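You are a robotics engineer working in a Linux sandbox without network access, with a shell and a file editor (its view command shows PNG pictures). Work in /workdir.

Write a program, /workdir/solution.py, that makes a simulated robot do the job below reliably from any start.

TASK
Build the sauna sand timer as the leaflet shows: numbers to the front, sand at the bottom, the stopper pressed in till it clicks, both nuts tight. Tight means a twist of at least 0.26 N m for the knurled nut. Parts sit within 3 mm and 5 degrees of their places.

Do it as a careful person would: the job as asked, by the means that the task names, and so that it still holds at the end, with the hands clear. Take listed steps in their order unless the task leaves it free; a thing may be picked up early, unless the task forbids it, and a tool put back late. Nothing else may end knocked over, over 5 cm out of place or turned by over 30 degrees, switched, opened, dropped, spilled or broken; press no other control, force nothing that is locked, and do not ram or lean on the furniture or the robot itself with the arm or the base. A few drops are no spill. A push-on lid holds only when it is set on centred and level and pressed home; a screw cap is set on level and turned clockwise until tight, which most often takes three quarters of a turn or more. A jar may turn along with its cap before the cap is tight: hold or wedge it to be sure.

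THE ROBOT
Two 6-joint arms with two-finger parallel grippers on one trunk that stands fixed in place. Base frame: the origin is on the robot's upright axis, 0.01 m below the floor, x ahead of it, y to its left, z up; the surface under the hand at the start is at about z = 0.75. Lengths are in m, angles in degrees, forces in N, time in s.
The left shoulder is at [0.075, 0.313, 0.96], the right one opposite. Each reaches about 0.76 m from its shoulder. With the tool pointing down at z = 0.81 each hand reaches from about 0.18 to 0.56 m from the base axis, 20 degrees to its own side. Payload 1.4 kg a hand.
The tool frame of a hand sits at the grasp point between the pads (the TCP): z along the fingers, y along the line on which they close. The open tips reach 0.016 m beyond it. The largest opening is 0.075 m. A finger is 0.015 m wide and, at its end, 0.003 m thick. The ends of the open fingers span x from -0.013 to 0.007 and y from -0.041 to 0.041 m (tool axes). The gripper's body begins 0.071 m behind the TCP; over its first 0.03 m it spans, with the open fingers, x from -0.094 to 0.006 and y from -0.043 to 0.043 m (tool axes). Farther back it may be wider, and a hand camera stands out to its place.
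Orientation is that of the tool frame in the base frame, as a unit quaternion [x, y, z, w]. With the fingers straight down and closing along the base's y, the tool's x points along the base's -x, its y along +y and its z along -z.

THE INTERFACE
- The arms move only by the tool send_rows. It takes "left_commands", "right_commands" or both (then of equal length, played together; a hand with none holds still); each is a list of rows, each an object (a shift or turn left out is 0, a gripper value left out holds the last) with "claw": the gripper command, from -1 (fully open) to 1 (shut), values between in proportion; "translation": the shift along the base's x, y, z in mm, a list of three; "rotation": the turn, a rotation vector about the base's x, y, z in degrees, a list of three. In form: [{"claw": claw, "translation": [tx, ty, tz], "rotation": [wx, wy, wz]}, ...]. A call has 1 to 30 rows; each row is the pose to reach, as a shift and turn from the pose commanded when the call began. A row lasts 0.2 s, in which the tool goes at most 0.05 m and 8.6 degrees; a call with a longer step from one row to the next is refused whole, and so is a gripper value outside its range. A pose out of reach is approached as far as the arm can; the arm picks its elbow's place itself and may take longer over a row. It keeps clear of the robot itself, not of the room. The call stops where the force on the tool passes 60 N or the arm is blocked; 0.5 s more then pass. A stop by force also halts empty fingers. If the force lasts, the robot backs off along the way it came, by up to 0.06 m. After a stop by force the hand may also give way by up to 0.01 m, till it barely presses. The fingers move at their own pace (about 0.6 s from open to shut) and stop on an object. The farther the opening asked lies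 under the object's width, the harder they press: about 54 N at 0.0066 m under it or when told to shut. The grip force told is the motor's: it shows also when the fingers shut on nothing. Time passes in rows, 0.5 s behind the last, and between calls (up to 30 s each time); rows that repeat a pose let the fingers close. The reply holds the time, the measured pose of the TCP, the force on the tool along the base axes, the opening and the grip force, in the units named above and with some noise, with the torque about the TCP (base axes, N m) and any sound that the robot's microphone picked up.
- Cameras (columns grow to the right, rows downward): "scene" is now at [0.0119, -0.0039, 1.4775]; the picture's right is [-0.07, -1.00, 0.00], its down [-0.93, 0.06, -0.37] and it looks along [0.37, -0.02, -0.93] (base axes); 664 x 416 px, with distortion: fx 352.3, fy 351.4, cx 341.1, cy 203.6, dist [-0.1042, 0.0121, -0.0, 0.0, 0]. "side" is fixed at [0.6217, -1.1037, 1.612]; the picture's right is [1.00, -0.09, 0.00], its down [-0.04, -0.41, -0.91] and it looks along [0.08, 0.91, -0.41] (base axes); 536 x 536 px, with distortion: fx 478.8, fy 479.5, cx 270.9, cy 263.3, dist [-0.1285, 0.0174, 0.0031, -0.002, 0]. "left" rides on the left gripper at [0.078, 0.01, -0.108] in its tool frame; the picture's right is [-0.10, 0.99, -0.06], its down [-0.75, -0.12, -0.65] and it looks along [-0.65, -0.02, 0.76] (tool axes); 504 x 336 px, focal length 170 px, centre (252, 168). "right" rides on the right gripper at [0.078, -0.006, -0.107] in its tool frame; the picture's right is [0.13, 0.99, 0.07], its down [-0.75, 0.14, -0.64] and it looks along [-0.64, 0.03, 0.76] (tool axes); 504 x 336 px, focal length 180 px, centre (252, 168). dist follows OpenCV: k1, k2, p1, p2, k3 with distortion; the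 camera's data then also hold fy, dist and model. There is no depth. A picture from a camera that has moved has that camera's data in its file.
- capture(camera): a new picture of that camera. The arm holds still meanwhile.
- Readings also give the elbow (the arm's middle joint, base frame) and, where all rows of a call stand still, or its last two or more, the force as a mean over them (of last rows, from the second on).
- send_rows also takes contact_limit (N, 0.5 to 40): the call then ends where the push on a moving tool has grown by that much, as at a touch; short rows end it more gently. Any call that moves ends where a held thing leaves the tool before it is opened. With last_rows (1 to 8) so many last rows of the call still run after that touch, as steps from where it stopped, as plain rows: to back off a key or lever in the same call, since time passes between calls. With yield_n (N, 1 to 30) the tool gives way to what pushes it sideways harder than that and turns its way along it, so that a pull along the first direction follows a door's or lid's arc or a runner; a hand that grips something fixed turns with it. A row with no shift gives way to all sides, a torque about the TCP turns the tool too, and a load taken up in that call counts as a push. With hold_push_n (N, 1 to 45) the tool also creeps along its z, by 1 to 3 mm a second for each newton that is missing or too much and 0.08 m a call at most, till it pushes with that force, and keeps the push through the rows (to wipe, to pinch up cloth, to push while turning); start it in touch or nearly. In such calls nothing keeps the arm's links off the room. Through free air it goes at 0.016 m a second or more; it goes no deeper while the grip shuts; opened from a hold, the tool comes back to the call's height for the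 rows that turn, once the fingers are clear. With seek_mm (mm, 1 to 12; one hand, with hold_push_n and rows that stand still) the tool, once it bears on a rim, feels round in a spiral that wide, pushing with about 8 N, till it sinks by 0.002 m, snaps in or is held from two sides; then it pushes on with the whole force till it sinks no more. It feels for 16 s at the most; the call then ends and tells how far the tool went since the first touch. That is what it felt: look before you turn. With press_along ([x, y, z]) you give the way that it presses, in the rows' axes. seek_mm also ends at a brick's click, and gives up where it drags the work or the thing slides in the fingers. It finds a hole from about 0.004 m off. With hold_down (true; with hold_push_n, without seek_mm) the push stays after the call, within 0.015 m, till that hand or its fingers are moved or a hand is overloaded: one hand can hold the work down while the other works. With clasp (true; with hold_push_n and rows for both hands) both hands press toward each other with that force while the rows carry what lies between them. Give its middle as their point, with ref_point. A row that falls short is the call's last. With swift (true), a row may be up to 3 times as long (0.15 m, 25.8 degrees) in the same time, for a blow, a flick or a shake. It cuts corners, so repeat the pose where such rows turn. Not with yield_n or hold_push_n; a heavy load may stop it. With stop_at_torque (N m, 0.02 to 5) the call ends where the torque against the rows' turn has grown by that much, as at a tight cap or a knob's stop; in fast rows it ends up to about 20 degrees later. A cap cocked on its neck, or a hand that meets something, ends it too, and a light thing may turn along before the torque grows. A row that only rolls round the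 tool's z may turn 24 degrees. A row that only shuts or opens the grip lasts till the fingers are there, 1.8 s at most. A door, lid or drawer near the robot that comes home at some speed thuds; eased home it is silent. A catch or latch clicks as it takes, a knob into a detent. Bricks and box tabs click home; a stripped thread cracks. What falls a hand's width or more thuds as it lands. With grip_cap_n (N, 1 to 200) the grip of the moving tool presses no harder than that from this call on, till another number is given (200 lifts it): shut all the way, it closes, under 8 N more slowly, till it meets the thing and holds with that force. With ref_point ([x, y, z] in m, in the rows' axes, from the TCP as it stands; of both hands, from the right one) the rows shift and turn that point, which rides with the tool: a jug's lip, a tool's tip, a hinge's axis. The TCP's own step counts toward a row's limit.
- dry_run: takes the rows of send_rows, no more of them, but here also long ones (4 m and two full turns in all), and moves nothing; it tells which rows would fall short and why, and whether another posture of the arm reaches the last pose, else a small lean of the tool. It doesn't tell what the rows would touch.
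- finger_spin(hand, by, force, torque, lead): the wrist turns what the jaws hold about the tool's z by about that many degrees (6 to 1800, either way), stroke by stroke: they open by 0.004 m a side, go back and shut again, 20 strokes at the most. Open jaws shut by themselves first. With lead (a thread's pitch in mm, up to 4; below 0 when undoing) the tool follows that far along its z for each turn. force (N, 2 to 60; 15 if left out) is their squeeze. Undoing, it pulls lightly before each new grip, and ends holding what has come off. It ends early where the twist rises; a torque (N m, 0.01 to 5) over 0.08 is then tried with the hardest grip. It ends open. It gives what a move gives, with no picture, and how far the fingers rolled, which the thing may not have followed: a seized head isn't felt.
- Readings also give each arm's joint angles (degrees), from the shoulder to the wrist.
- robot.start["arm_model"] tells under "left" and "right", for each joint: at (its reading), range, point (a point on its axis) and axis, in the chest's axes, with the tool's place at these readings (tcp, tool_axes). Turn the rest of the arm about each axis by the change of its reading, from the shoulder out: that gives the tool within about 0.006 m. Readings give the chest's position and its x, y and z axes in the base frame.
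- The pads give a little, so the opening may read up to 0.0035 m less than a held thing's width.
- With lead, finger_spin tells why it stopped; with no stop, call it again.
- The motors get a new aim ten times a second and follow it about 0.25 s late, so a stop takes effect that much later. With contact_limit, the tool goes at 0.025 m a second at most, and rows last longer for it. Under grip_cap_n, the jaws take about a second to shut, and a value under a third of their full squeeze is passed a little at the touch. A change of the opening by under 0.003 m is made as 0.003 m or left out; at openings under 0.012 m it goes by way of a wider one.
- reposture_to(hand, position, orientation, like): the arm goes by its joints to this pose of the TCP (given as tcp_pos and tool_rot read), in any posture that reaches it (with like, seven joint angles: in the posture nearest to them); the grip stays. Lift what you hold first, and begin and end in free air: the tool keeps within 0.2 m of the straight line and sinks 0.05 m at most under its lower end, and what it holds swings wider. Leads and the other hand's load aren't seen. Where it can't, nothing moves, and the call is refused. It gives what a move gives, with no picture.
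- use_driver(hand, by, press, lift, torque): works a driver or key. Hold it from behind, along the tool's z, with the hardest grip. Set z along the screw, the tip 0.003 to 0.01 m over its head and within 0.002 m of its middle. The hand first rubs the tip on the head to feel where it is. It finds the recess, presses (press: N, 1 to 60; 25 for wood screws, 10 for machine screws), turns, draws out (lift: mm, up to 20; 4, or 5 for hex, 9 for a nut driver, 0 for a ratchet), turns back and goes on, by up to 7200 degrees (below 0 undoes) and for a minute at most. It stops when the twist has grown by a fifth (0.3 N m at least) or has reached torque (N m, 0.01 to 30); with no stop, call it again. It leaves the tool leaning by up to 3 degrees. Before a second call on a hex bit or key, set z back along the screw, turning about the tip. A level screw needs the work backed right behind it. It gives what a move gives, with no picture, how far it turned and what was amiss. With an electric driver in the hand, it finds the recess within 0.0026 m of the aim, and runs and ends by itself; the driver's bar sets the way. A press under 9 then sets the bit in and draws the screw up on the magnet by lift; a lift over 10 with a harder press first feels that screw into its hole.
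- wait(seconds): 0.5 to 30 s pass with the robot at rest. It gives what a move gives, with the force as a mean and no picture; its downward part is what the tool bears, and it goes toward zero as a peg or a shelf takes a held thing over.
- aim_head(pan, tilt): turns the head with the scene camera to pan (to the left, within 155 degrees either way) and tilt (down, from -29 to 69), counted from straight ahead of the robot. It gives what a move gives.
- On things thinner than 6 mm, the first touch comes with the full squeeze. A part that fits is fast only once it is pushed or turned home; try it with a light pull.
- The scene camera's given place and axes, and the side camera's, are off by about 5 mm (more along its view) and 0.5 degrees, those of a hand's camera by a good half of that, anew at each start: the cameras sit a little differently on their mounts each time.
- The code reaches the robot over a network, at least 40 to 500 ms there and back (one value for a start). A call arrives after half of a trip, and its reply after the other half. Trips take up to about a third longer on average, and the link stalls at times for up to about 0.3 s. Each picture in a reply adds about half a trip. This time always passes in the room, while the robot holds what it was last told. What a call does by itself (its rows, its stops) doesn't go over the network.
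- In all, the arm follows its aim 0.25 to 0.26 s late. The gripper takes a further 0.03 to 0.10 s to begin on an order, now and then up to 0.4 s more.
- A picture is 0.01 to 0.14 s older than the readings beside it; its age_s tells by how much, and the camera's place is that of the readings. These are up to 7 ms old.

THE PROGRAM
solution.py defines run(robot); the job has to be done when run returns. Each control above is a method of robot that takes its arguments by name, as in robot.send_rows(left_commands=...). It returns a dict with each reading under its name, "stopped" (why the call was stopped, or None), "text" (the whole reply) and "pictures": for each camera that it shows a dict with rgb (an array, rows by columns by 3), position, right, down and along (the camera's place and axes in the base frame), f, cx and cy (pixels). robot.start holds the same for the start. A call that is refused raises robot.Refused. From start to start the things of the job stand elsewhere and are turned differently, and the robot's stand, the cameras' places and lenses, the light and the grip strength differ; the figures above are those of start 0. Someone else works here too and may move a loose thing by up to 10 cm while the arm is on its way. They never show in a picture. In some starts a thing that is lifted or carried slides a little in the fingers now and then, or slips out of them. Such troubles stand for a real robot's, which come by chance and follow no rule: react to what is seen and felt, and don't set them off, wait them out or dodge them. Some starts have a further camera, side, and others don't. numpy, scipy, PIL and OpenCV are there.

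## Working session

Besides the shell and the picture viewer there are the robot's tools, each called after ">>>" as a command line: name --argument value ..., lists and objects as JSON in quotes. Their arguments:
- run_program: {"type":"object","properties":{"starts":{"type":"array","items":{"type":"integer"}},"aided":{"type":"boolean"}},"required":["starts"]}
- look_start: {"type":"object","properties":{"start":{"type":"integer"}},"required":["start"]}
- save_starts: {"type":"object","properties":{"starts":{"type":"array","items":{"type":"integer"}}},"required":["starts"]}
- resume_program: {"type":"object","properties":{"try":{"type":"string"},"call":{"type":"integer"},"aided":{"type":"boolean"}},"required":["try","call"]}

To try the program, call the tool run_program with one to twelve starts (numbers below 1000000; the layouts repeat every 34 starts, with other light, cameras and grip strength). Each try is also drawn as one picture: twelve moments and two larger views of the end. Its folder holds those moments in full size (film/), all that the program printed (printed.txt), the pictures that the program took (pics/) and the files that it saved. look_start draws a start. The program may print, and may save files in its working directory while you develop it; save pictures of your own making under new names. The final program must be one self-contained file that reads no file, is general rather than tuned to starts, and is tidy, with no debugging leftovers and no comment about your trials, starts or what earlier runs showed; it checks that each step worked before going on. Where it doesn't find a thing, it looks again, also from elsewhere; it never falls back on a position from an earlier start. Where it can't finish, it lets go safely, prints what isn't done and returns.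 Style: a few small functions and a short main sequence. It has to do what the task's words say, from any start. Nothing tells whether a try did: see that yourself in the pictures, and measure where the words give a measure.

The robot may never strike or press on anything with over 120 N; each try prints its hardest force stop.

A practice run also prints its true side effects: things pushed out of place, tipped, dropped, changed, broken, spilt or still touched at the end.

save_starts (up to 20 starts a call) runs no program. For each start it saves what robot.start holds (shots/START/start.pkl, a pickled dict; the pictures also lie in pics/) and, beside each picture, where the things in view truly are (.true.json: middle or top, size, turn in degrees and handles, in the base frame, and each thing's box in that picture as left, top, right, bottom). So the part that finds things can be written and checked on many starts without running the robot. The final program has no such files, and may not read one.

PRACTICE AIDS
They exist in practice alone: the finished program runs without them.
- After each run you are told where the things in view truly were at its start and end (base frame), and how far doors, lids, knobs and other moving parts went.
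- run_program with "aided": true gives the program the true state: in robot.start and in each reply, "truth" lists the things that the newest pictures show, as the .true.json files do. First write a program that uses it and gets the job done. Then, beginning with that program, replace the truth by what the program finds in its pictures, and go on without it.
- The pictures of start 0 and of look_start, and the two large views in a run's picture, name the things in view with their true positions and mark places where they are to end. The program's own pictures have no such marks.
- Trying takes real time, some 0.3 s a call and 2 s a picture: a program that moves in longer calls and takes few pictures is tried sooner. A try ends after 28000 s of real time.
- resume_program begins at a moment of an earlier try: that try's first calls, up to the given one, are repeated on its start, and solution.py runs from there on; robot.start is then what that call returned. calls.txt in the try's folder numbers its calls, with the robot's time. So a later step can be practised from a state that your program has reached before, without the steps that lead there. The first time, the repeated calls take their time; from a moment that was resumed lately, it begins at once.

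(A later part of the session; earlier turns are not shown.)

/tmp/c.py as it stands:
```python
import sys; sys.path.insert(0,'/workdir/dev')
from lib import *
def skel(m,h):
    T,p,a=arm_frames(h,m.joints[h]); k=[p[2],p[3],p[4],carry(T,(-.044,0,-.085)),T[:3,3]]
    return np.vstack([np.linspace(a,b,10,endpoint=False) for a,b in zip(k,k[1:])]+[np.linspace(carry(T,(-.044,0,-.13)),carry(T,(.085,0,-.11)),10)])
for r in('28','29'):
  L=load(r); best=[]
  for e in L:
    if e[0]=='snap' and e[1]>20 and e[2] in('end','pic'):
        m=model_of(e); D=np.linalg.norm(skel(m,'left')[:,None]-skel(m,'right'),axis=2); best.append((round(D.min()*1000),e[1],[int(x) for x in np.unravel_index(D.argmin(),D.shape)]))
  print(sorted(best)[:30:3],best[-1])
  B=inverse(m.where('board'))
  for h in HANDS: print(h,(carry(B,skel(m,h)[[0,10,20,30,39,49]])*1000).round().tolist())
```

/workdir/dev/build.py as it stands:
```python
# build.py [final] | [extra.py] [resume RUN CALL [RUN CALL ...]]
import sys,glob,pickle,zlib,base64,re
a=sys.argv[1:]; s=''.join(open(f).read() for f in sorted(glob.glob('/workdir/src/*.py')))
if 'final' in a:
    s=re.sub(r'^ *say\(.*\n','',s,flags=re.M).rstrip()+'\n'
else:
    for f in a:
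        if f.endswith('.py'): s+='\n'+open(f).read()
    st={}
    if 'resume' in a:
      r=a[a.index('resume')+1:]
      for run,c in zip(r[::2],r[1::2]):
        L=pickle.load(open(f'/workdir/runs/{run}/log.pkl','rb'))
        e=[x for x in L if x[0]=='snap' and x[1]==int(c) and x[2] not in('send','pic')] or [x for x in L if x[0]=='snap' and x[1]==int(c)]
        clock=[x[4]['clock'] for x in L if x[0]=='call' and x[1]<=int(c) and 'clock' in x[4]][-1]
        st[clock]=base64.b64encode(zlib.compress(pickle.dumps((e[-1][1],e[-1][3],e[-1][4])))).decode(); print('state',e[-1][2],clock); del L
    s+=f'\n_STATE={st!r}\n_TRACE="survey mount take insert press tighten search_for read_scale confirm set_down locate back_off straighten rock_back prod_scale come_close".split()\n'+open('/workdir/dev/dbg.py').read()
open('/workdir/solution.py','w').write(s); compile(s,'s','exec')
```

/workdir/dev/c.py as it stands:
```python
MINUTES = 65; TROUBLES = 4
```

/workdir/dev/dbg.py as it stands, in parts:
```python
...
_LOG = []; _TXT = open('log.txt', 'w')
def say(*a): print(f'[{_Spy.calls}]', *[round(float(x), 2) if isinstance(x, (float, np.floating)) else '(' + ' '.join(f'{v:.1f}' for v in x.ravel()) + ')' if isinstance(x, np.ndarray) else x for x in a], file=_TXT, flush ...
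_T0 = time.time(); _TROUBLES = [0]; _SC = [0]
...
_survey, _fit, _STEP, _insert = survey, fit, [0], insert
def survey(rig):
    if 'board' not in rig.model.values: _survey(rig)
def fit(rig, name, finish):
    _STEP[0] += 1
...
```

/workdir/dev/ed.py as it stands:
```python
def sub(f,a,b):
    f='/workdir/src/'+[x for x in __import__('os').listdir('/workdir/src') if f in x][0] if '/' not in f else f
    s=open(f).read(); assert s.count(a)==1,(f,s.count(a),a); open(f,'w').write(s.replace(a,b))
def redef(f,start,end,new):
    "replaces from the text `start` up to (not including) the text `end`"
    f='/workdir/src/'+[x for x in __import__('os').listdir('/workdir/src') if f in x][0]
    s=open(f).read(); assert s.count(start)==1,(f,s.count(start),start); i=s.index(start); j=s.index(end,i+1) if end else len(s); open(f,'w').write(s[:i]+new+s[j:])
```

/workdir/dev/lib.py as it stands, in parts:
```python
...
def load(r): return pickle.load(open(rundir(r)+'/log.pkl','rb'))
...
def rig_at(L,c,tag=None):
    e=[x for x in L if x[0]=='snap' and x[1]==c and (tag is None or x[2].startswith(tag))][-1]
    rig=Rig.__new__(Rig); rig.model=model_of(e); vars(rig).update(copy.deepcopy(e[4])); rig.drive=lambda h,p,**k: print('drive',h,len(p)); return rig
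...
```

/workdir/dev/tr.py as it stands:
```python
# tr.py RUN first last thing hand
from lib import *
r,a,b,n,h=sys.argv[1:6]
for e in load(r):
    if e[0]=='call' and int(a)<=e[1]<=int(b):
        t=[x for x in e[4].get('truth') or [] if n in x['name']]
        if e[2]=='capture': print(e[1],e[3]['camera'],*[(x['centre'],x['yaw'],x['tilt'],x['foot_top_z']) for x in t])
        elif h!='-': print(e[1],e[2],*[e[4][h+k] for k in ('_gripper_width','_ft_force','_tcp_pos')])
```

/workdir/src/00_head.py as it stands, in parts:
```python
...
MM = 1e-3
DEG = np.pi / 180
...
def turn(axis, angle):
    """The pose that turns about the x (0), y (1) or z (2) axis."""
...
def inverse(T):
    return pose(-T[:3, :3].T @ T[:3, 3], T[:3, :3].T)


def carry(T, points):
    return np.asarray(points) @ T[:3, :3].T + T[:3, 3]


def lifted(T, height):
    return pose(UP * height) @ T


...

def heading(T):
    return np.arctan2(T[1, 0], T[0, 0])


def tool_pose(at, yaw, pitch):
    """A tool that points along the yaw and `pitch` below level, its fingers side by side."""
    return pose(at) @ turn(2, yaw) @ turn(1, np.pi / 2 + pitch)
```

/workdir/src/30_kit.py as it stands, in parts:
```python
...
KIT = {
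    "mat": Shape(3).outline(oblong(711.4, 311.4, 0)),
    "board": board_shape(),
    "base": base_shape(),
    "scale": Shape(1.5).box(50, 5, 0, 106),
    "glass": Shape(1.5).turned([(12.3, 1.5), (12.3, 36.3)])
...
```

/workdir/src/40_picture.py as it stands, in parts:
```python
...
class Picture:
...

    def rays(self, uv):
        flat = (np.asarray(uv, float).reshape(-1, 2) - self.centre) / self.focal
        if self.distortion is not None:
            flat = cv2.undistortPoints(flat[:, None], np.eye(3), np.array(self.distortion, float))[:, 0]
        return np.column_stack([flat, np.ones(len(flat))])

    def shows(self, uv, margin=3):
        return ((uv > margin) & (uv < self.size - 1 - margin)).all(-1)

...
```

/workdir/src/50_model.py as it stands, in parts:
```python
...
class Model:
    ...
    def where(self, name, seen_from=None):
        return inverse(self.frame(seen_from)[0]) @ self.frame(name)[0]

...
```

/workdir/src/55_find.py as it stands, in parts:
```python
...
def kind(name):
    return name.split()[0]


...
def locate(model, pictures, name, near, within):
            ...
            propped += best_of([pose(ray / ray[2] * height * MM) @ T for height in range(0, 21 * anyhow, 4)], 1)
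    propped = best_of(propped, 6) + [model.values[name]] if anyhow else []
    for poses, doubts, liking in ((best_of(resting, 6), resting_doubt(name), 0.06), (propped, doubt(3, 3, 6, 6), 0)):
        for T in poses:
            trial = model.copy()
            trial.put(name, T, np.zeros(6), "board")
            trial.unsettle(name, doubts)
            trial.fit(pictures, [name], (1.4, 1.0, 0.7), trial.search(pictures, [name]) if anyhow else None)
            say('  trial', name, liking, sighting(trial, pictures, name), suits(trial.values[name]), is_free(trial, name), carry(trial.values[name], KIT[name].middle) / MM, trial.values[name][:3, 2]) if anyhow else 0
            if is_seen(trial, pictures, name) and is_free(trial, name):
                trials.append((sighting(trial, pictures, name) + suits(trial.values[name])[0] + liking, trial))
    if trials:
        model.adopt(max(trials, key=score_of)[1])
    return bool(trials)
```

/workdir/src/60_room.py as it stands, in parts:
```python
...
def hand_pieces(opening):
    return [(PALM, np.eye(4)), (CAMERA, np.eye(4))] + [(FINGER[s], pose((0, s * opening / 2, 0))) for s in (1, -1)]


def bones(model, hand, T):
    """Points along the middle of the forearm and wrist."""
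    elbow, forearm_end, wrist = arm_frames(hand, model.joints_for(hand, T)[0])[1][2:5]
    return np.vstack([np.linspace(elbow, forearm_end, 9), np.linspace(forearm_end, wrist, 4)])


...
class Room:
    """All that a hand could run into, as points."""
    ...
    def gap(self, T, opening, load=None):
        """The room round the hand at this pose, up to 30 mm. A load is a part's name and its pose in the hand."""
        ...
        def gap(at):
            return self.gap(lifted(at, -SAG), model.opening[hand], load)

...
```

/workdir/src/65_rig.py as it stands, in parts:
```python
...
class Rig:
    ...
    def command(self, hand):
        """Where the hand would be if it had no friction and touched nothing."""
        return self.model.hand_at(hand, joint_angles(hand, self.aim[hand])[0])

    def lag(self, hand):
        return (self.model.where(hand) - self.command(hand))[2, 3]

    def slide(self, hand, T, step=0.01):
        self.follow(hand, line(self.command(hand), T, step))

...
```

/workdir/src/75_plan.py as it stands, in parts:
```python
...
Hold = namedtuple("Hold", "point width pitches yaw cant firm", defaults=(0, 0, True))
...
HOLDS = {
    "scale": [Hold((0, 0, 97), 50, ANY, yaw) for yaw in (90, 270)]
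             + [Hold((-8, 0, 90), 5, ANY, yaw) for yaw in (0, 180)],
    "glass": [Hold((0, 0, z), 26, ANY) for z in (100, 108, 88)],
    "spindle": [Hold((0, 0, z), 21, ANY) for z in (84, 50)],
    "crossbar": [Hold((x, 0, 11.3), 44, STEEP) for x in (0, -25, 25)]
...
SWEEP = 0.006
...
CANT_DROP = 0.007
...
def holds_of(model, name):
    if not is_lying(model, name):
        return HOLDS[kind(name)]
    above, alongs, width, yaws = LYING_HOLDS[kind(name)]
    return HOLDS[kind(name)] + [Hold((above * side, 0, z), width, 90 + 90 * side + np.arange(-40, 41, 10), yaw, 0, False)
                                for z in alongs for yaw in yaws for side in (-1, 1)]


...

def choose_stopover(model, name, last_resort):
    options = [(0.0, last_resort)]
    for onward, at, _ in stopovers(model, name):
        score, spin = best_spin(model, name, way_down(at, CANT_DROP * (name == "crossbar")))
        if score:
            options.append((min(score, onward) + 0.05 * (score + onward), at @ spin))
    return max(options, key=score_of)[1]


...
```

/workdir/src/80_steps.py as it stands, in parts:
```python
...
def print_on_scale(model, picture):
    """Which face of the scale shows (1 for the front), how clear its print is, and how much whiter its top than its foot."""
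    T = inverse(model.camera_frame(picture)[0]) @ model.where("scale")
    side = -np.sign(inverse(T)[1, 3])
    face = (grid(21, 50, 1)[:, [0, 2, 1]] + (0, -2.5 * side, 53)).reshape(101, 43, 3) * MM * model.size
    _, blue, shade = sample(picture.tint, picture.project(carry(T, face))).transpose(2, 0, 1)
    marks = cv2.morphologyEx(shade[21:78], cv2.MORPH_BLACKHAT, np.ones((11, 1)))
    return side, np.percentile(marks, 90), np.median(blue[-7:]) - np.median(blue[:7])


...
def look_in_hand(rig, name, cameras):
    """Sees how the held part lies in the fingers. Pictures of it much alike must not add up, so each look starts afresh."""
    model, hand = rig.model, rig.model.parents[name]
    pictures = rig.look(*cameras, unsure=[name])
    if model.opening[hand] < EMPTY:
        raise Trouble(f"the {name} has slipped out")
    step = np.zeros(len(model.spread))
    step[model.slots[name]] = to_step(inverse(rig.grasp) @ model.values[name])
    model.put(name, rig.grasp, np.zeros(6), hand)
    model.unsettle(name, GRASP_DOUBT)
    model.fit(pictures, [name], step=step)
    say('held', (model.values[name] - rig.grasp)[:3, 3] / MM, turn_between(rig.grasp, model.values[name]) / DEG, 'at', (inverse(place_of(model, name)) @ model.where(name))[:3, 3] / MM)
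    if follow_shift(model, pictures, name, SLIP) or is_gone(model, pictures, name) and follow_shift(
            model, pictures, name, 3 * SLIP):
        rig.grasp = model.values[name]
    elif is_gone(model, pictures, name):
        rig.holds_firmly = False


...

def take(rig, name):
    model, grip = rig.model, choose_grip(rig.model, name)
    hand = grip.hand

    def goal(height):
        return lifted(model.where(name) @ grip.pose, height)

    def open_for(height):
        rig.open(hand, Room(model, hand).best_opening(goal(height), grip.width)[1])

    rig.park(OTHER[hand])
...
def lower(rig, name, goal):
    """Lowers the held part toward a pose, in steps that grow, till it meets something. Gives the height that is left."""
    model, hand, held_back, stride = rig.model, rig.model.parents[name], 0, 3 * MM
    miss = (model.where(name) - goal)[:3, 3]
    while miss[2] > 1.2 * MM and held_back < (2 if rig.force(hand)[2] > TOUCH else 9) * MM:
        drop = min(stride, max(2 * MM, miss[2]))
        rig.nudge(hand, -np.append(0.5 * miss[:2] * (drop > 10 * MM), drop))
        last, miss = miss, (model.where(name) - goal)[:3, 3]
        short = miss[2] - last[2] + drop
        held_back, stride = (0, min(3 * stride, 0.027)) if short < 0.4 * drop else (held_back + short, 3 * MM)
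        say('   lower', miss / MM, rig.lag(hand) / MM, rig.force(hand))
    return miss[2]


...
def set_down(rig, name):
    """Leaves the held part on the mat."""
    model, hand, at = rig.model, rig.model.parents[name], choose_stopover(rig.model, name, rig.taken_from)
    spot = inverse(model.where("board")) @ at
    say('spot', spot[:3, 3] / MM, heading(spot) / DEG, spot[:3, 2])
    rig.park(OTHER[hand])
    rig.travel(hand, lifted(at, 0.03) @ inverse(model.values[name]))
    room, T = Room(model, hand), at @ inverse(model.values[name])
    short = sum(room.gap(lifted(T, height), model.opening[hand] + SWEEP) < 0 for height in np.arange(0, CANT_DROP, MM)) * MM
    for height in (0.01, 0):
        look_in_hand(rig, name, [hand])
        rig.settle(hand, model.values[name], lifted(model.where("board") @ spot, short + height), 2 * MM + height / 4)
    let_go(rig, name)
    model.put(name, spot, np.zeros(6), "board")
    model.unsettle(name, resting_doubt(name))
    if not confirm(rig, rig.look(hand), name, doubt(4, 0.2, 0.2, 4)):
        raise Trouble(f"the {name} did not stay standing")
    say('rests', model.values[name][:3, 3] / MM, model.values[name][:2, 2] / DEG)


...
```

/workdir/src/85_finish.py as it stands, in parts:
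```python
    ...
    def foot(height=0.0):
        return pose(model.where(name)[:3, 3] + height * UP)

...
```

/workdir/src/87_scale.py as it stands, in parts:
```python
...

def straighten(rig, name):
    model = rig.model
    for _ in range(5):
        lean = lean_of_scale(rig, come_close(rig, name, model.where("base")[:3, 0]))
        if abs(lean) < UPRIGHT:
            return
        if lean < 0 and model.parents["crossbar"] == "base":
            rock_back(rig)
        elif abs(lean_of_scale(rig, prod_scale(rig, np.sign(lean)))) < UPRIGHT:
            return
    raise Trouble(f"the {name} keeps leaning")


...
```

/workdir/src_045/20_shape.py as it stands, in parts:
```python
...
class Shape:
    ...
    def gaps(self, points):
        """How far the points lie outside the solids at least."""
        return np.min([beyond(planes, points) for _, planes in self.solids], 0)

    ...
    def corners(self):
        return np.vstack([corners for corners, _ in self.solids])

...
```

```bash
cd /workdir/dev; cat > /tmp/e.py <<'EOF'
from ed import *
redef('head','def heading(T):','def tool_pose','')
redef('picture','    def rays(self, uv):','    def shows','')
redef('rig','    def lag(self, hand):','    def slide','')
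sub('steps',"rig.lag(hand) / MM","(model.where(hand) - rig.command(hand))[2, 3] / MM")
sub('steps',"heading(spot) / DEG","np.arctan2(spot[1, 0], spot[0, 0]) / DEG")
sub('find'," if anyhow else 0\n","\n")
sub('find',"say('  trial', name,","say('  trial' if anyhow else None, name,")
sub('plan','''    return HOLDS[kind(name)] + [Hold((above * side, 0, z), width, 90 + 90 * side + np.arange(-40, 41, 10), yaw, 0, False)
                                for z in alongs for yaw in yaws for side in (-1, 1)]''',
'''    return HOLDS[kind(name)] + [Hold((x, 0, z), width, range(pitch - 40, pitch + 41, 10), yaw, 0, False)
                                for z in alongs for yaw in yaws for x, pitch in ((-above, 0), (above, 180))]''')
sub('steps','"""Which face of the scale shows (1 for the front), how clear its print is, and how much whiter its top than its foot."""','"""Which face of the scale shows (1: the front), how clear its print is, and how much whiter its top end is."""')
sub('steps','"""Sees how the held part lies in the fingers. Pictures of it much alike must not add up, so each look starts afresh."""','"""Sees how the held part lies in the fingers. Like pictures must not add up, so each look starts afresh."""')
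sub('steps','"""Lowers the held part toward a pose, in steps that grow, till it meets something. Gives the height that is left."""','"""Lowers the held part toward a pose, in growing steps, till it meets something. Gives the height left."""')
sub('steps','''    room, T = Room(model, hand), at @ inverse(model.values[name])
    short = sum(room.gap(lifted(T, height), model.opening[hand] + SWEEP) < 0 for height in np.arange(0, CANT_DROP, MM)) * MM
''','''    room, T, opening = Room(model, hand), at @ inverse(model.values[name]), model.opening[hand] + SWEEP
    short = MM * sum(room.gap(lifted(T, height), opening) < 0 for height in np.arange(0, CANT_DROP, MM))
''')
sub('survey','def survey(rig):\n','def survey(rig):\n    """Finds the kit, and learns the arms\' errors. A part that doesn\'t show yet is looked for again in its turn."""\n')
sub('plan','def choose_stopover(model, name, last_resort):\n','def choose_stopover(model, name, last_resort):\n    """Where the held part is best left, so that another grip can take it on."""\n')
sub('steps','def take(rig, name):\n','def take(rig, name):\n    """Picks a part up, with a look at it before the fingers close and another once it is lifted."""\n')
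sub('scale','def straighten(rig, name):\n','def straighten(rig, name):\n    """Looks at the scale from the side, and stands it up if it leans."""\n')
sub('/workdir/dev/dbg.py',"def say(*a): print(","def say(*a): a[0] is None or print(")
EOF
PYTHONPATH=. python /tmp/e.py; echo 'MINUTES = 75; TROUBLES = 6; FORWARD = True' > c.py; python build.py c.py; cat brief.sh
```

```text
for s in "$@"; do d=$(ls -d /workdir/runs/*_start$s | tail -1); echo == $d; python3 - $d/log.txt <<'P'
import sys,re
out=[];taps=0
for l in open(sys.argv[1]):
    l=l.rstrip(); b=l.split('] ',1)[-1].strip()
    if re.match(r'> (mount|tighten|straighten|press)',b): out.append('\n'+l.replace('> ','').replace(' min','m'))
    elif b.startswith('grip'): w=b.split(); out.append(f'{w[-5][0]}{w[-4]}/{float(w[-1]):.0f}')
    elif b.startswith('tap'): out.append('t')
    elif b.startswith('turned') and '(' not in b.split()[1]: out.append('.')
    elif b.startswith('SHIFTED'): out.append('SH'+re.search(r'\(.*?\)',b)[0])
    elif b.startswith('placed'): out.append(b.split(' base')[0][7:])
    elif b.startswith('TRUE'): out.append('TRUE'+b.split()[-1])
    elif b.startswith('lean '): out.append('L'+b.split()[1])
    elif b.startswith('press '): out.append(b.split()[1])
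    elif re.match(r'!|TEXT|STUCK|missing|wound|stroke|Traceback|\w*Error|> (rock|prod|search|set_down)|cpu|marks|view 0',b): out.append(l[:110])
print(' '.join(out).replace('t t','tt').replace('t t','tt').replace('. .','..').replace('. .','..'))
P
done
```

>>> run_program --starts '[37,38,39,41]' --aided true

```text
start 37: the program ran to its end; ended at 1239 s after 472 calls; force stops 0; side effects: timer board is still touched; picture: runs/051_start37/film.png
truly, at the start (base frame, m): minute scale middle [0.596, 0.372, 0.811], turned 86.0 degrees; sand glass middle [0.591, 0.27, 0.815], turned 57.0 degrees; spindle middle [0.476, 0.381, 0.806], turned 88.0 degrees; spindle middle [0.443, 0.274, 0.806], turned 76.0 degrees; timer crossbar middle [0.566, -0.108, 0.774], turned -57.0 degrees; timer washer middle [0.483, -0.123, 0.769], turned 92.0 degrees; timer washer middle [0.479, -0.189, 0.769], turned 62.0 degrees; rubber stopper middle [0.456, -0.002, 0.77], turned -92.0 degrees; knurled nut middle [0.414, -0.134, 0.768], turned -28.0 degrees; knurled nut middle [0.397, -0.17, 0.768], turned 163.0 degrees
truly, at the end (base frame, m): minute scale middle [0.546, 0.095, 0.816], turned -94.0 degrees; sand glass middle [0.524, 0.097, 0.821], turned 33.0 degrees; spindle middle [0.528, 0.148, 0.825], turned 47.0 degrees; spindle middle [0.522, 0.045, 0.825], turned 41.0 degrees; timer crossbar middle [0.57, -0.108, 0.774], turned -62.0 degrees; timer washer middle [0.484, -0.123, 0.769], turned 92.0 degrees; timer washer middle [0.48, -0.19, 0.769], turned 62.0 degrees; rubber stopper middle [0.457, -0.002, 0.77], turned -92.0 degrees; knurled nut middle [0.415, -0.135, 0.768], turned -28.0 degrees; knurled nut middle [0.397, -0.171,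 0.768], turned 163.0 degrees; timer base middle [0.527, 0.097, 0.828], turned -94.0 degrees; sand timer kit board middle [0.497, 0.099, 0.768], turned -93.0 degrees; timer leaflet middle [0.819, 0.183, 0.881], turned -107.0 degrees; sauna pail kit board middle [0.492, 0.1, 0.492], turned -94.0 degrees
Crossbar: the left hand is held back.
Crossbar: the left hand is held back.
Crossbar: the left hand is held back.
Crossbar: the left hand is held back.
Crossbar: the left hand is held back.
Crossbar: the left hand is held back.
Crossbar: the left hand is held back.
.get('TROUBLES', 2): raise RuntimeError('cap')
                                                                                                             ^^^^^^^^^^^^^^^^^^^^^^^^^
RuntimeError: cap

start 38: the program ran to its end; ended at 2048 s after 988 calls; force stops 0; side effects: none; picture: runs/051_start38/film.png
truly, at the start (base frame, m): minute scale middle [0.555, 0.31, 0.801], turned 97.0 degrees; sand glass middle [0.585, 0.211, 0.807], turned 78.0 degrees; spindle middle [0.442, 0.277, 0.798], turned 61.0 degrees; spindle middle [0.459, 0.183, 0.798], turned -165.0 degrees; timer crossbar middle [0.6, -0.211, 0.766], turned 93.0 degrees; timer washer middle [0.531, -0.192, 0.761], turned 123.0 degrees; timer washer middle [0.536, -0.256, 0.761], turned 94.0 degrees; rubber stopper middle [0.496, -0.068, 0.763], turned -61.0 degrees; knurled nut middle [0.465, -0.183, 0.76], turned -34.0 degrees; knurled nut middle [0.49, -0.271, 0.76], turned 74.0 degrees
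truly, at the end (base frame, m): minute scale middle [0.564, 0.034, 0.808], turned -86.0 degrees; sand glass middle [0.542, 0.031, 0.813], turned 58.0 degrees; spindle middle [0.54, 0.084, 0.817], turned 44.0 degrees; spindle middle [0.547, -0.019, 0.817], turned -178.0 degrees; timer crossbar middle [0.543, 0.032, 0.869], turned 94.0 degrees; timer washer middle [0.54, 0.084, 0.878], turned 166.0 degrees; timer washer middle [0.547, -0.019, 0.878], turned 107.0 degrees; rubber stopper middle [0.543, 0.032, 0.879], turned -71.0 degrees; knurled nut middle [0.539, 0.084, 0.888], turned 95.0 degrees; knurled nut middle [0.547, -0.019, 0.888], turned 163.0 degrees
Stopper: the left hand is held back.
Stopper: the left hand is held back.
Stopper: the stopper has turned in the fingers.
Scale: the scale can't be seen in its slot.
The sand timer is built.

start 39: the program ran to its end; ended at 2436 s after 1057 calls; force stops 0; side effects: none; picture: runs/051_start39/film.png
truly, at the start (base frame, m): minute scale middle [0.58, 0.311, 0.815], turned 92.0 degrees; sand glass middle [0.583, 0.205, 0.82], turned -49.0 degrees; spindle middle [0.444, 0.297, 0.81], turned -104.0 degrees; spindle middle [0.462, 0.174, 0.81], turned -155.0 degrees; timer crossbar middle [0.607, -0.2, 0.775], turned 145.0 degrees; timer washer middle [0.51, -0.216, 0.772], turned 82.0 degrees; timer washer middle [0.512, -0.284, 0.772], turned -80.0 degrees; rubber stopper middle [0.461, -0.068, 0.773], turned -64.0 degrees; knurled nut middle [0.457, -0.214, 0.77], turned 128.0 degrees; knurled nut middle [0.46, -0.279, 0.77], turned 32.0 degrees
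truly, at the end (base frame, m): minute scale middle [0.552, 0.02, 0.821], turned -88.0 degrees; sand glass middle [0.532, 0.018, 0.826], turned -73.0 degrees; spindle middle [0.531, 0.073, 0.829], turned -141.0 degrees; spindle middle [0.533, -0.035, 0.829], turned -171.0 degrees; timer crossbar middle [0.532, 0.019, 0.885], turned -89.0 degrees; timer washer middle [0.53, 0.073, 0.894], turned 122.0 degrees; timer washer middle [0.534, -0.035, 0.894], turned -63.0 degrees; rubber stopper middle [0.532, 0.019, 0.895], turned -80.0 degrees; knurled nut middle [0.534, -0.036, 0.905], turned -171.0 degrees; knurled nut middle [0.53, 0.073, 0.905], turned 95.0 degrees
Scale: the scale can't be seen in its slot.
Scale: the scale can't be seen in its slot.
Scale: the scale can't be seen in its slot.
Scale: the scale can't be seen in its slot.
The sand timer is built.

start 41: the program ran to its end; ended at 2167 s after 1085 calls; force stops 0; side effects: none; picture: runs/051_start41/film.png
truly, at the start (base frame, m): minute scale middle [0.571, 0.265, 0.805], turned 88.0 degrees; sand glass middle [0.605, 0.154, 0.812], turned 78.0 degrees; spindle middle [0.46, 0.256, 0.802], turned 98.0 degrees; spindle middle [0.456, 0.14, 0.802], turned 142.0 degrees; timer crossbar middle [0.649, -0.25, 0.769], turned -39.0 degrees; timer washer middle [0.553, -0.263, 0.764], turned -77.0 degrees; timer washer middle [0.559, -0.33, 0.764], turned 108.0 degrees; rubber stopper middle [0.486, -0.201, 0.766], turned 95.0 degrees; knurled nut middle [0.472, -0.259, 0.763], turned -162.0 degrees; knurled nut middle [0.489, -0.349, 0.763], turned 177.0 degrees
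truly, at the end (base frame, m): minute scale middle [0.585, -0.029, 0.813], turned -85.0 degrees; sand glass middle [0.563, -0.031, 0.818], turned 78.0 degrees; spindle middle [0.558, 0.022, 0.822], turned 86.0 degrees; spindle middle [0.567, -0.084, 0.822], turned 132.0 degrees; timer crossbar middle [0.563, -0.03, 0.876], turned 94.0 degrees; rubber stopper middle [0.563, -0.03, 0.886], turned 102.0 degrees; knurled nut middle [0.567, -0.084, 0.896], turned 89.0 degrees; knurled nut middle [0.559, 0.022, 0.896], turned 105.0 degrees
The sand timer is built.
```

```bash
cd /workdir/dev; sh brief.sh 37 38 39 41 | cut -c1-900
```

```text
== /workdir/runs/051_start37

[16] mount scale 0.7m [23] marks 1.0 0.01 -0.11 l0.09/50 [36] > set_down scale [53] marks -1.0 0.04 0.33 l0.27/82 [65] > set_down scale [87] marks 1.0 0.14 0.01 r0.68/10 t TRUE6 SH(0.1 2.0 0.9) True (0.3 21.9 7.9) (0.1 -6.6) 
[120] straighten scale 6.0m L-4.75 [124] > prod_scale L-4.94 L-5.11 L-5.17 TRUE4 L-3.36 TRUE1 L0.98 TRUE1 L1.38 
[148] mount glass 7.4m l0.99/50 TRUE1 SH(2.3 0.4 -0.5) t TRUE0 True (-0.1 -3.0 7.5) (-0.0 0.4) 
[186] mount spindle 1 9.5m l1.0/50 t True (55.9 -2.5 20.0) (-0.0 0.1) 
[229] mount spindle 2 11.9m l1.0/50 t True (-55.5 -2.2 19.9) (-0.1 0.1) 
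[269] mount crossbar 14.1m l0.64/45 [291] ! take crossbar the left hand is held back [291] ! mount crossbar the left hand is held back 
[293] mount crossbar 15.9m TRUE0 [297] > search_for crossbar l0.66/45 [322] ! take crossbar the left hand is held back [322] ! mount crossbar the left hand is held back 
[324] mount crossbar 18.3m [328] > search_for crossbar l0.65/45 [352] ! take crossbar the left hand is held back [352] ! mount crossbar the left hand is held back 
[354] mount crossbar 20.5m [358] > search_for crossbar l0.66/45 [382] ! take crossbar the left hand is held back [382] ! mount crossbar the left hand is held back 
[384] mount crossbar 23.1m TRUE0 [388] > search_for crossbar l0.65/45 [412] ! take crossbar the left hand is held back [412] ! mount crossbar the left hand is held back 
[414] mount crossbar 25.4m [418] > search_for crossbar l0.66/45 [442] ! take crossbar the left hand is held back [442] ! mount crossbar the left hand is held back 
[444] mount crossbar 27.6m [448] > search_for crossbar l0.65/45 [472] ! take crossbar the left hand is held back [472] ! mount crossbar the left hand is held back [472] Traceback (most recent call last): Traceback (most recent call last): RuntimeError: cap [472] cpu 135
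== /workdir/runs/051_start38

[16] mount scale 0.6m [23] marks 1.0 0.03 0.11 l0.28/50 [36] > set_down scale [56] marks 1.0 0.21 0.22 r0.77/10 SH(-1.8 0.0 1.5) SH(4.1 0.0 1.1) t TRUE6 True (0.2 20.0 7.2) (-0.1 4.7) 
[91] straighten scale 4.0m L4.53 [95] > prod_scale L5.23 L4.84 L5.2 TRUE4 L3.68 TRUE3 L2.67 L2.47 TRUE0 L0.75 L0.11 
[124] mount glass 5.4m l0.96/50 t TRUE6 True (0.4 -2.9 7.2) (0.2 -0.1) 
[161] mount spindle 1 7.2m r0.93/42 t TRUE6 True (55.8 -2.4 19.8) (-0.1 0.2) 
[205] mount spindle 2 9.3m l0.99/50 t True (-55.4 -2.7 20.0) (0.0 -0.0) 
[246] mount crossbar 11.2m r0.51/45 t True (0.1 -2.4 120.0) (0.1 0.1) 
[289] mount stopper 13.1m l0.85/48 TRUE7 [311] ! take stopper the left hand is held back [311] ! mount stopper the left hand is held back 
[313] mount stopper 15.5m TRUE5 [317] > search_for stopper l0.85/48 [343] ! take stopper the left hand is held back [343] ! mount stopper the left hand is held back 
[345] mount stopper 18.4m [349] > search_for stopper l0.86/48 TRUE3 TRUE6 [388] ! insert stopper the stopper has turned in the fingers [388] ! mount stopper the stopper has turned in the fingers 
[391] mount stopper 22.0m [391] > set_down stopper [407] > search_for stopper l0.92/54 t True (-0.1 -2.7 127.9) (0.3 0.6) 
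[447] press stopper 4 8 [461] TEXT ['heard: snap'] 12 
[463] mount washer 1 25.7m r0.77/42 SH(-0.8 -1.5 -0.1) t True (-56.4 -3.4 134.2) (-0.1 -0.2) 
[499] mount washer 2 27.2m r0.88/48 SH(-0.6 -1.6 -0.1) t True (56.1 -2.9 134.1) (0.1 0.2) 
[535] mount nut 1 28.7m l0.83/42 t True (-56.2 -3.2 143.8) (0.1 0.1) 
[580] tighten nut 1 30.9m [580] stroke left 144 42.0 ............ TRUE6 ...... TRUE6 ....... [689] wound 13 True 0.39 0.07 138.43 
[691] mount nut 2 40.5m r0.86/48 t TRUE0 True (55.9 -2.7 144.4) (-0.1 -0.1) 
[728] tighten nut 2 42.0m [728] stroke right 112 42.0 ...... TRUE0 ...... TRUE0 .................... [847] TEXT ['stopped in row 8 (right hand): the torque grew by the amount asked; the commanded pose is now the TRUE0 [857] wound 17 True 0.39 0.06 138.71 
[859] mount scale 50.8m 
[859] straighten scale 50.8m L-0.6 L-0.18 L-0.21 L-0.16 L-0.91 L-0.88 TRUE2 L-2.17 TRUE5 L-4.38 
[889] mount scale 51.7m 
[889] straighten scale 51.7m L-4.3 [893] > rock_back TRUE6 L4.62 [911] > prod_scale L5.14 L5.33 L4.88 L5.03 TRUE4 L3.86 TRUE3 L3.03 TRUE1 L-4.23 [935] ! prod_scale the scale can't be seen in its slot [935] ! straighten scale the scale can't be seen in its slot 
[936] mount scale 53.8m 
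[936] straighten scale 53.8m TRUE2 L-2.1 [939] > rock_back TRUE6 L4.6 [959] > prod_scale L5.0 L5.18 L4.75 L4.94 TRUE5 L4.48 L4.03 TRUE0 L-0.83 L-0.09 [988] cpu 152
== /workdir/runs/051_start39

[16] mount scale 0.7m [23] marks 1.0 0.02 0.08 l0.22/58 [35] > set_down scale [54] marks -1.0 0.01 0.04 l0.41/58 tttt TRUE2 True (-0.2 20.7 8.9) (-0.1 1.3) 
[92] straighten scale 5.1m L1.71 
[95] mount glass 5.3m l0.98/50 t True (0.3 -1.9 7.8) (0.3 -0.3) 
[134] mount spindle 1 7.4m r0.96/42 t TRUE6 True (56.6 -3.1 20.4) (-0.1 -0.2) 
[179] mount spindle 2 10.2m l1.0/50 t True (-56.3 -3.4 20.0) (0.1 -0.1) 
[221] mount crossbar 12.9m r0.55/45 t [255] STUCK 12.7 (-0.5 -0.6 3.9) [260] STUCK 13.7 (-0.3 -1.4 3.9) [262] STUCK 13.95 (1.7 0.5 2.6) [265] STUCK 13.33 (1.3 0.0 3.2) [270] STUCK 13.23 (-0.3 -1.3 1.7) True (0.7 -3.4 120.2) (0.1 -0.6) 
[283] mount stopper 16.5m l0.9/54 t True (-0.2 -2.7 128.1) (-0.0 0.5) 
[323] press stopper 4 8 12 16 20 24 [339] TEXT ['heard: snap'] 28 
[341] mount washer 1 20.6m TRUE6 r0.84/42 tt TRUE4 True (-56.2 -3.4 134.4) (-0.1 -0.5) 
[381] mount washer 2 22.9m r0.92/54 t True (55.6 -3.0 134.2) (-0.2 -0.4) 
[418] mount nut 1 24.8m r0.82/42 t TRUE6 True (-56.1 -3.2 144.6) (-0.0 -0.2) 
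[465] tighten nut 1 27.7m [465] stroke left 136 50.0 ............................ TRUE6 [582] wound 14 False 0.18 0.07 138.65 [596] wound 15 False 0.23 0.07 138.52 [608] wound 16 False 0.26 0.07 138.5 [622] wound 17 True 0.29 0.07 138.5 
[624] mount nut 2 41.7m r0.91/54 t True (56.1 -2.5 144.9) (-0.4 -0.3) 
[664] tighten nut 2 43.7m [664] stroke right 120 50.0 ...... TRUE6 ........................ [776] TEXT ['stopped in row 9 (right hand): the torque grew by the amount asked; the commanded pose is now the [796] wound 16 False 0.29 0.07 138.83 [816] wound 17 False 0.26 0.07 138.8 [829] wound 18 False 0.18 0.07 138.78 [841] wound 19 False 0.24 0.07 138.8 [854] wound 20 False 0.21 0.07 138.81 [866] wound 21 False 0.22 0.07 138.84 [877] wound 22 False 0.26 0.07 138.86 [891] wound 23 True 0.28 0.07 138.81 
[893] mount scale 60.4m 
[893] straighten scale 60.4m L4.43 [896] > prod_scale L-2.3 [904] ! prod_scale the scale can't be seen in its slot [904] ! straighten scale the scale can't be seen in its slot 
[905] mount scale 60.9m 
[905] straighten scale 60.9m L4.64 [909] > prod_scale L-2.54 [916] ! prod_scale the scale can't be seen in its slot [916] ! straighten scale the scale can't be seen in its slot 
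[917] mount scale 61.5m 
[917] straighten scale 61.5m L4.64 [921] > prod_scale L-2.21 [928] ! prod_scale the scale can't be seen in its slot [928] ! straighten scale the scale can't be seen in its slot 
[929] mount scale 62.1m 
[929] straighten scale 62.1m L4.6 [933] > prod_scale L4.8 L4.69 L4.59 L4.7 TRUE4 L2.88 TRUE3 L2.04 TRUE4 L-4.11 L-4.03 L-4.53 [965] > rock_back TRUE6 L4.5 [989] > prod_scale L-1.89 [995] ! prod_scale the scale can't be seen in its slot [995] ! straighten scale the scale can't be seen in its slot 
[996] mount scale 65.3m 
[996] straighten scale 65.3m L4.41 [999] > prod_scale L4.87 L4.81 L4.63 L4.96 TRUE4 L3.19 TRUE3 L2.15 TRUE0 L-0.61 L-0.59 L-0.72 L-0.56 L-0.54 L-0.69 L-0.71 TRUE2 L-2.58 
[1051] mount scale 67.3m 
[1051] straighten scale 67.3m L-2.0 [1057] cpu 141
== /workdir/runs/051_start41

[16] mount scale 0.6m [24] marks 1.0 0.02 0.21 l0.28/58 [36] > set_down scale [56] marks 1.0 0.21 0.38 r0.8/18 t TRUE3 True (-0.3 19.9 7.7) (-0.0 -2.5) 
[89] straighten scale 4.0m L-2.75 [93] > prod_scale L-1.29 L-1.5 L-1.41 TRUE2 L-0.69 TRUE6 L-3.62 L-4.95 [118] > prod_scale L-3.51 L-3.09 L-3.35 TRUE3 L-1.98 TRUE0 L0.45 L0.88 
[142] mount glass 6.2m l0.92/42 t True (-0.3 -3.4 6.3) (1.1 2.2) 
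[180] mount spindle 1 8.0m r0.97/50 tt [217] STUCK 109.03 (-1.5 -1.0 5.2) TRUE5 True (56.4 -3.1 19.7) (-0.3 0.1) 
[233] mount spindle 2 11.0m l0.96/42 t [266] STUCK 107.97 (-1.7 1.2 2.4) True (-56.5 -2.8 20.3) (-0.1 -0.0) 
[280] mount crossbar 13.5m r0.25/42 [298] > set_down crossbar r0.69/55 t True (-0.3 -3.2 120.2) (0.0 0.0) 
[350] mount stopper 17.4m r0.88/48 t True (-0.2 -3.1 128.1) (-0.3 0.7) 
[385] press stopper 4 [397] TEXT ['heard: snap'] 8 
[399] mount washer 1 19.7m r0.87/48 t True (-55.3 -2.8 134.2) (0.3 0.0) 
[434] mount washer 2 21.2m r0.92/54 t True (55.5 -2.6 134.5) (-0.1 -0.4) 
[473] mount nut 1 23.1m r0.82/42 t True (-56.4 -2.7 145.1) (-0.4 -0.3) 
[517] tighten nut 1 25.3m [517] stroke left 128 34.0 .................. TRUE5 ...... TRUE5 ........ TRUE5 [645] wound 16 False 0.19 0.07 138.46 [665] wound 17 False 0.26 0.07 138.49 [685] wound 18 False 0.27 0.07 138.46 TRUE5 [705] wound 19 True 0.31 0.07 138.38 
[707] mount nut 2 41.1m r0.88/48 TRUE0 t True (56.2 -2.7 144.9) (-0.1 -0.2) 
[747] tighten nut 2 42.9m [747] stroke right 128 42.0 ...... TRUE0 ............ TRUE0 ...... TRUE0 ...... TRUE0 .. [880] wound 16 False 0.04 0.07 138.61 .. [906] wound 18 False 0.29 0.07 138.62 [927] wound 19 False 0.2 0.07 138.56 [940] wound 20 False 0.19 0.07 138.6 [955] wound 21 False 0.25 0.07 138.57 TRUE0 [970] wound 22 True 0.3 0.07 138.53 
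[972] mount scale 57.6m 
[972] straighten scale 57.6m L-0.21 L-0.04 L-0.01 L-0.06 L-0.01 TRUE1 L-1.07 TRUE3 L-3.04 
[1000] mount scale 58.5m 
[1000] straighten scale 58.5m TRUE4 L-3.6 [1004] > rock_back TRUE6 L5.71 [1021] > prod_scale L5.09 L5.14 L5.22 L4.91 TRUE5 L3.89 TRUE3 L2.63 TRUE0 L-0.28 TRUE6 L4.98 L5.13 [1053] > prod_scale L4.95 L5.07 L5.16 L4.91 TRUE5 L3.87 TRUE3 L2.61 TRUE0 L-0.12 L-0.15 [1085] cpu 163
```

```bash
cd /workdir/dev; export OMP_NUM_THREADS=1 OPENBLAS_NUM_THREADS=1; grep '^\[2[789][0-9]\]' ../runs/051_start37/log.txt | grep -v 'confirm' | cut -c1-170 | head -30; python tr.py 051_start37 280 292 crossbar left; cat show.py; python show.py 051_start37 278 284 crossbar 3 both
```

```text
[275] > take crossbar
[275] grip crossbar left 0.64 0.64 42.56 44.97
[280] sight crossbar 0.77 0.78 65.0 65.75
[281]    settle (-0.2 0.6 0.8) (-0.1 -0.1 0.2) (0.0 0.2 -0.4 0.3 -0.1 -0.2)
[283] sight crossbar 0.77 0.75 56.64 55.4
[285]    settle (0.3 0.7 3.4) (0.3 -0.1 -0.1) (0.0 0.5 -0.4 -0.0 -0.2 0.0)
[286]    settle (-0.1 -1.2 3.1) (-0.3 -0.2 0.0) (-0.0 0.7 -0.5 0.1 -0.2 -0.1)
[287]    settle (1.0 1.4 3.2) (-0.0 -0.1 -0.1) (0.1 1.0 -0.6 -0.1 -0.0 0.1)
[288]    settle (0.5 2.4 3.3) (0.5 0.0 0.3) (0.2 1.3 -0.5 -0.6 -0.3 0.2)
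[289]    settle (3.2 -5.4 3.9) (-1.5 -1.2 -0.1) (0.1 1.3 -0.8 0.7 -0.1 -0.0)
[290]    settle (-0.3 1.1 3.4) (0.4 0.3 -0.2) (0.1 1.5 -0.5 -0.0 -0.1 0.2)
[291]    settle (1.0 0.6 3.6) (-0.0 0.1 0.2) (0.2 1.7 -0.3 -0.5 -0.1 0.1)
[291] ! take crossbar the left hand is held back
[291] ! mount crossbar the left hand is held back
[291] > back_off
[293] > mount crossbar 15.9 min
[297] TRUE scale [0.546, 0.096, 0.816] 0
[297] > search_for crossbar
280 left ([0.566, -0.108, 0.774], -57.0, 0, [0.767, 0.78])
281 send_rows 0.0665 [-0.6, 0.9, 0.5] [0.5408, -0.0611, 0.7752]
282 wait 0.0665 [-0.5, 0.5, 0.1] [0.5408, -0.0611, 0.7752]
283 left ([0.566, -0.108, 0.774], -57.0, 0, [0.767, 0.78])
284 send_rows 0.0496 [2.0, -1.6, -1.1] [0.5416, -0.0609, 0.7759]
285 send_rows 0.0496 [-2.2, 1.3, 2.9] [0.5418, -0.0608, 0.7705]
286 send_rows 0.0496 [-1.9, 0.5, 2.3] [0.5413, -0.0627, 0.7698]
287 send_rows 0.0496 [-1.8, 2.4, 4.1] [0.5422, -0.0603, 0.7699]
288 send_rows 0.0496 [-2.8, 3.9, 5.5] [0.5415, -0.0593, 0.7701]
289 send_rows 0.0496 [-0.3, -0.7, 2.1] [0.5443, -0.0671, 0.7694]
290 send_rows 0.0495 [-4.4, 3.5, 9.4] [0.5402, -0.0604, 0.7696]
291 send_rows 0.0495 [-4.3, 3.8, 10.8] [0.5415, -0.061, 0.7696]
292 send_rows 0.0576 [0.1, 0.0, 0.3] [0.5448, -0.0585, 0.7721]
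# show.py RUN first last [thing[:z_mm] zoom] [raw]  -> pics/b.png
from lib import *
a=[x for x in sys.argv[1:] if x not in('raw','both')]; L=load(a[0]); ims=[];lab=[]
for c,pic,s,tr in views(L):
    if int(a[1])<=c<=int(a[2]):
        m=model_of(s); p=pic()
        for names in ([['mat'],m.things()] if 'both' in sys.argv else [['mat']] if 'raw' in sys.argv else [m.things()]):
            if len(a)>3:
                n,*z=a[3].split(':'); at=np.array([float(x) for x in (['0','0']+z)[-3:]])*MM if z else KIT[n].middle
                ims.append(draw(m,p,names,float(a[4]),(carry(m.where(n),at*m.size),(360,360))))
            else: ims.append(cv2.resize(draw(m,p,names,1.4),(705,470)))
            lab.append(f'{c} {p.camera}')
mont(ims,4 if len(a)>3 else 2,'/workdir/pics/b.png',lab)
```

View /workdir/pics/b.png

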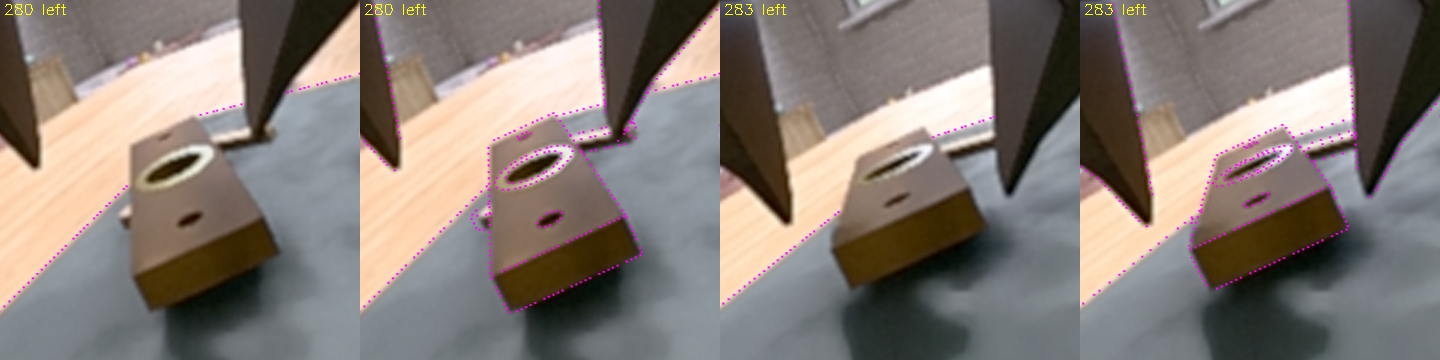

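```bash
cd /workdir/dev; export OMP_NUM_THREADS=1 OPENBLAS_NUM_THREADS=1; cat > near.py <<'EOF'
# near.py RUN hand call ... : what each piece of the hand is nearest to
from lib import *
np.set_printoptions(precision=1,suppress=True,linewidth=200)
L=load(sys.argv[1]); h=sys.argv[2]
for c in sys.argv[3:]:
    m=rig_at(L,int(c)).model; T=m.where(h); B=inverse(m.where('board')); print('call',c,'open',round(m.opening[h]/MM,1),'z',T[:3,2],'y',T[:3,1])
    for (shape,at),lab in zip(hand_pieces(m.opening[h]),('palm','cam','f+','f-')):
        z=carry(B@T@at,shape.corners)[:,2]; out=[(z.min()/MM,'floor',shape.corners[z.argmin()]/MM)]
        for n in KIT:
            if n in m.values:
                loc=carry(inverse(T@at)@m.where(n),KIT[n].cloud*m.size); g=shape.gaps(loc); out.append((g.min()/MM,n,loc[g.argmin()]/MM))
        print('  ',lab,*[f'{g:.1f} {n} {p}' for g,n,p in sorted(out,key=lambda x:x[0])[:3]])
    print('   bones',carry(B,bones(m,h,T))[:,2].min()/MM)
EOF
python near.py 051_start37 left 285 288 290; grep '^\[3[0-9][0-9]\]' ../runs/051_start38/log.txt | grep -v 'confirm\|trial' | cut -c1-150 | head -20;  python near.py 051_start38 left 306 310; python tr.py 051_start38 300 311 stopper left
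```

```text
call 285 open 49.6 z [ 0.6 -0.4 -0.7] y [0.8 0.5 0.3]
   palm 17.5 spindle 1 [  24.5   65.4 -113.2] 21.3 base [  27.1   69.3 -120.6] 49.9 scale [  55.8   97.9 -104.8]
   cam 19.8 base [122.1  42.  -80.2] 22.0 spindle 1 [ 70.   45.  -78.1] 22.1 stopper [ 77.6 -38.4 -77.9]
   f+ 5.1 crossbar [-3.7 -5.1 20.6] 19.5 floor [ 7.3  0.  14. ] 26.0 spindle 1 [ 36.   38.4 -97. ]
   f- 1.7 crossbar [8.3 1.7 9.3] 4.0 floor [ 7.3 -0.  14. ] 16.1 board [-11.8  12.5  31.9]
   bones 171.26296416857966
call 288 open 49.6 z [ 0.6 -0.4 -0.7] y [0.8 0.5 0.3]
   palm 16.9 spindle 1 [  23.7   64.9 -112.3] 20.9 base [  26.4   68.9 -119.6] 49.6 scale [  54.9   97.6 -103.6]
   cam 20.4 base [123.2  43.4 -79.8] 21.9 spindle 1 [ 63.4  44.8 -78.1] 23.1 stopper [ 77.  -38.7 -76.9]
   f+ 6.1 crossbar [11.5 -6.1  6.5] 19.4 floor [ 7.3  0.  14. ] 25.0 spindle 1 [ 35.2  37.9 -96. ]
   f- 0.7 crossbar [ 0.9  0.7 15.4] 3.9 floor [ 7.3 -0.  14. ] 17.4 board [-13.2  11.4  32.4]
   bones 171.16382034230713
call 290 open 49.5 z [ 0.5 -0.4 -0.7] y [0.8 0.5 0.3]
   palm 17.6 spindle 1 [  24.6   65.1 -112.9] 21.0 base [  27.3   69.  -120.2] 49.8 scale [  55.9   97.8 -104.5]
   cam 20.5 base [124.1  43.5 -80.4] 22.2 spindle 1 [ 64.3  45.2 -78.6] 23.3 stopper [ 77.6 -38.4 -76.7]
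   f+ 4.7 crossbar [-2.2 -4.7 19.2] 19.4 floor [ 7.3  0.  14. ] 25.8 spindle 1 [ 36.1  38.3 -96.6]
   f- 2.0 crossbar [ 7.9  2.  10. ] 4.1 floor [ 7.3 -0.  14. ] 16.9 board [-12.4  12.9  32.5]
   bones 171.03436708105158
[300] sight stopper 0.79 0.79 28.83 28.64
[301]    settle (1.8 -1.4 7.5) (-0.3 -0.8 0.1) (-0.1 0.7 -0.1 0.1 -0.3 0.1)
[302]    settle (1.2 -1.5 3.0) (-0.2 -0.7 0.0) (-0.2 0.9 -0.2 0.4 -0.6 0.1)
[304] TRUE scale [0.569, 0.034, 0.808] 7
[304] sight stopper 0.73 0.73 27.21 27.03
[305]    settle (3.8 -3.3 7.2) (-0.4 -1.4 0.1) (-0.3 1.1 -0.0 0.9 -1.0 0.2)
[306]    settle (6.1 -2.6 7.9) (-0.8 -1.1 -0.0) (-0.1 1.3 0.3 1.2 -1.0 0.4)
[307]    settle (1.7 -0.7 3.2) (0.2 -0.6 0.3) (-0.2 1.4 0.5 1.1 -1.5 0.5)
[308]    settle (1.4 -1.4 2.4) (-0.4 -0.4 -0.2) (-0.2 1.5 0.4 1.5 -1.4 0.6)
[309]    settle (-8.4 5.0 -6.9) (0.6 2.5 -0.4) (-0.1 1.5 0.1 0.3 -0.5 0.4)
[310]    settle (-4.6 1.9 -6.5) (0.4 1.2 -0.1) (-0.1 1.3 -0.0 -0.0 -0.2 0.2)
[311]    settle (-2.9 2.4 -6.4) (0.5 0.6 0.1) (-0.1 1.1 -0.3 0.0 -0.2 0.1)
[311] ! take stopper the left hand is held back
[311] ! mount stopper the left hand is held back
[311] > back_off
[313] > mount stopper 15.5 min
[317] TRUE scale [0.56, 0.034, 0.808] 5
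[317] > search_for stopper
[327] > locate stopper
[327] < locate stopper True
call 306 open 47.5 z [ 0.7 -0.2 -0.7] y [ 0.2  1.  -0. ]
   palm 14.0 crossbar [-76.7  59.7 -57. ] 18.3 base [-97.6  58.3 -52.7] 31.8 spindle 1 [-76.   59.2 -39.2]
   cam 26.7 board [122.5  46.6 -73.3] 32.4 floor [ 104.   23. -100.] 61.5 crossbar [-71.2  76.4 -53.5]
   f+ 6.8 stopper [13.1 -6.8 11. ] 10.0 board [11.4  8.1 20.4] 10.9 base [-4.8 12.2 21.2]
   f- 9.3 stopper [10.   9.3 10.7] 16.1 floor [ 7.3 -0.  14. ] 49.9 board [-4.4 49.9 35.4]
   bones 186.91066587334558
call 310 open 47.5 z [ 0.6 -0.1 -0.8] y [0.2 1.  0. ]
   palm 8.2 crossbar [-92.   56.2 -62.8] 15.0 base [-108.    57.3  -56. ] 25.4 spindle 1 [-91.4  58.2 -45.6]
   cam 24.8 floor [ 104.  -23. -100.] 28.0 board [109.5  49.5 -72. ] 67.7 crossbar [-77.2  82.7 -58.4]
   f+ 1.5 floor [ 7.3  0.  14. ] 4.2 board [-7.   5.9 17.7] 8.9 stopper [-6.6 -8.9  6.2]
   f- 1.5 floor [ 7.3 -0.  14. ] 7.1 stopper [-2.2  7.1 14.5] 47.7 board [-18.2  47.7  38. ]
   bones 175.84456830411997
300 left ([0.496, -0.068, 0.763], -61.0, 0, [0.752, 0.773])
301 send_rows 0.0475 [-0.9, 0.1, 1.8] [0.4949, -0.0721, 0.7928]
302 send_rows 0.0475 [-1.4, -0.8, 1.3] [0.4942, -0.0723, 0.7883]
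303 wait 0.0475 [-0.2, 0.1, 2.0] [0.4942, -0.0723, 0.7883]
304 left ([0.496, -0.068, 0.763], -61.0, 0, [0.752, 0.773])
305 send_rows 0.0475 [-2.0, -0.4, 3.0] [0.4974, -0.0736, 0.7851]
306 send_rows 0.0475 [-2.4, 0.7, 4.0] [0.4995, -0.073, 0.7857]
307 send_rows 0.0475 [-1.6, 0.7, 3.6] [0.495, -0.0717, 0.7811]
308 send_rows 0.0475 [-2.7, 1.1, 4.6] [0.4947, -0.0724, 0.7802]
309 send_rows 0.0473 [-3.8, 2.9, 6.9] [0.4853, -0.0664, 0.771]
310 send_rows 0.0475 [-2.9, 1.3, 5.0] [0.4888, -0.0695, 0.7713]
311 send_rows 0.0475 [-3.1, 2.0, 3.7] [0.4904, -0.069, 0.7714]
```

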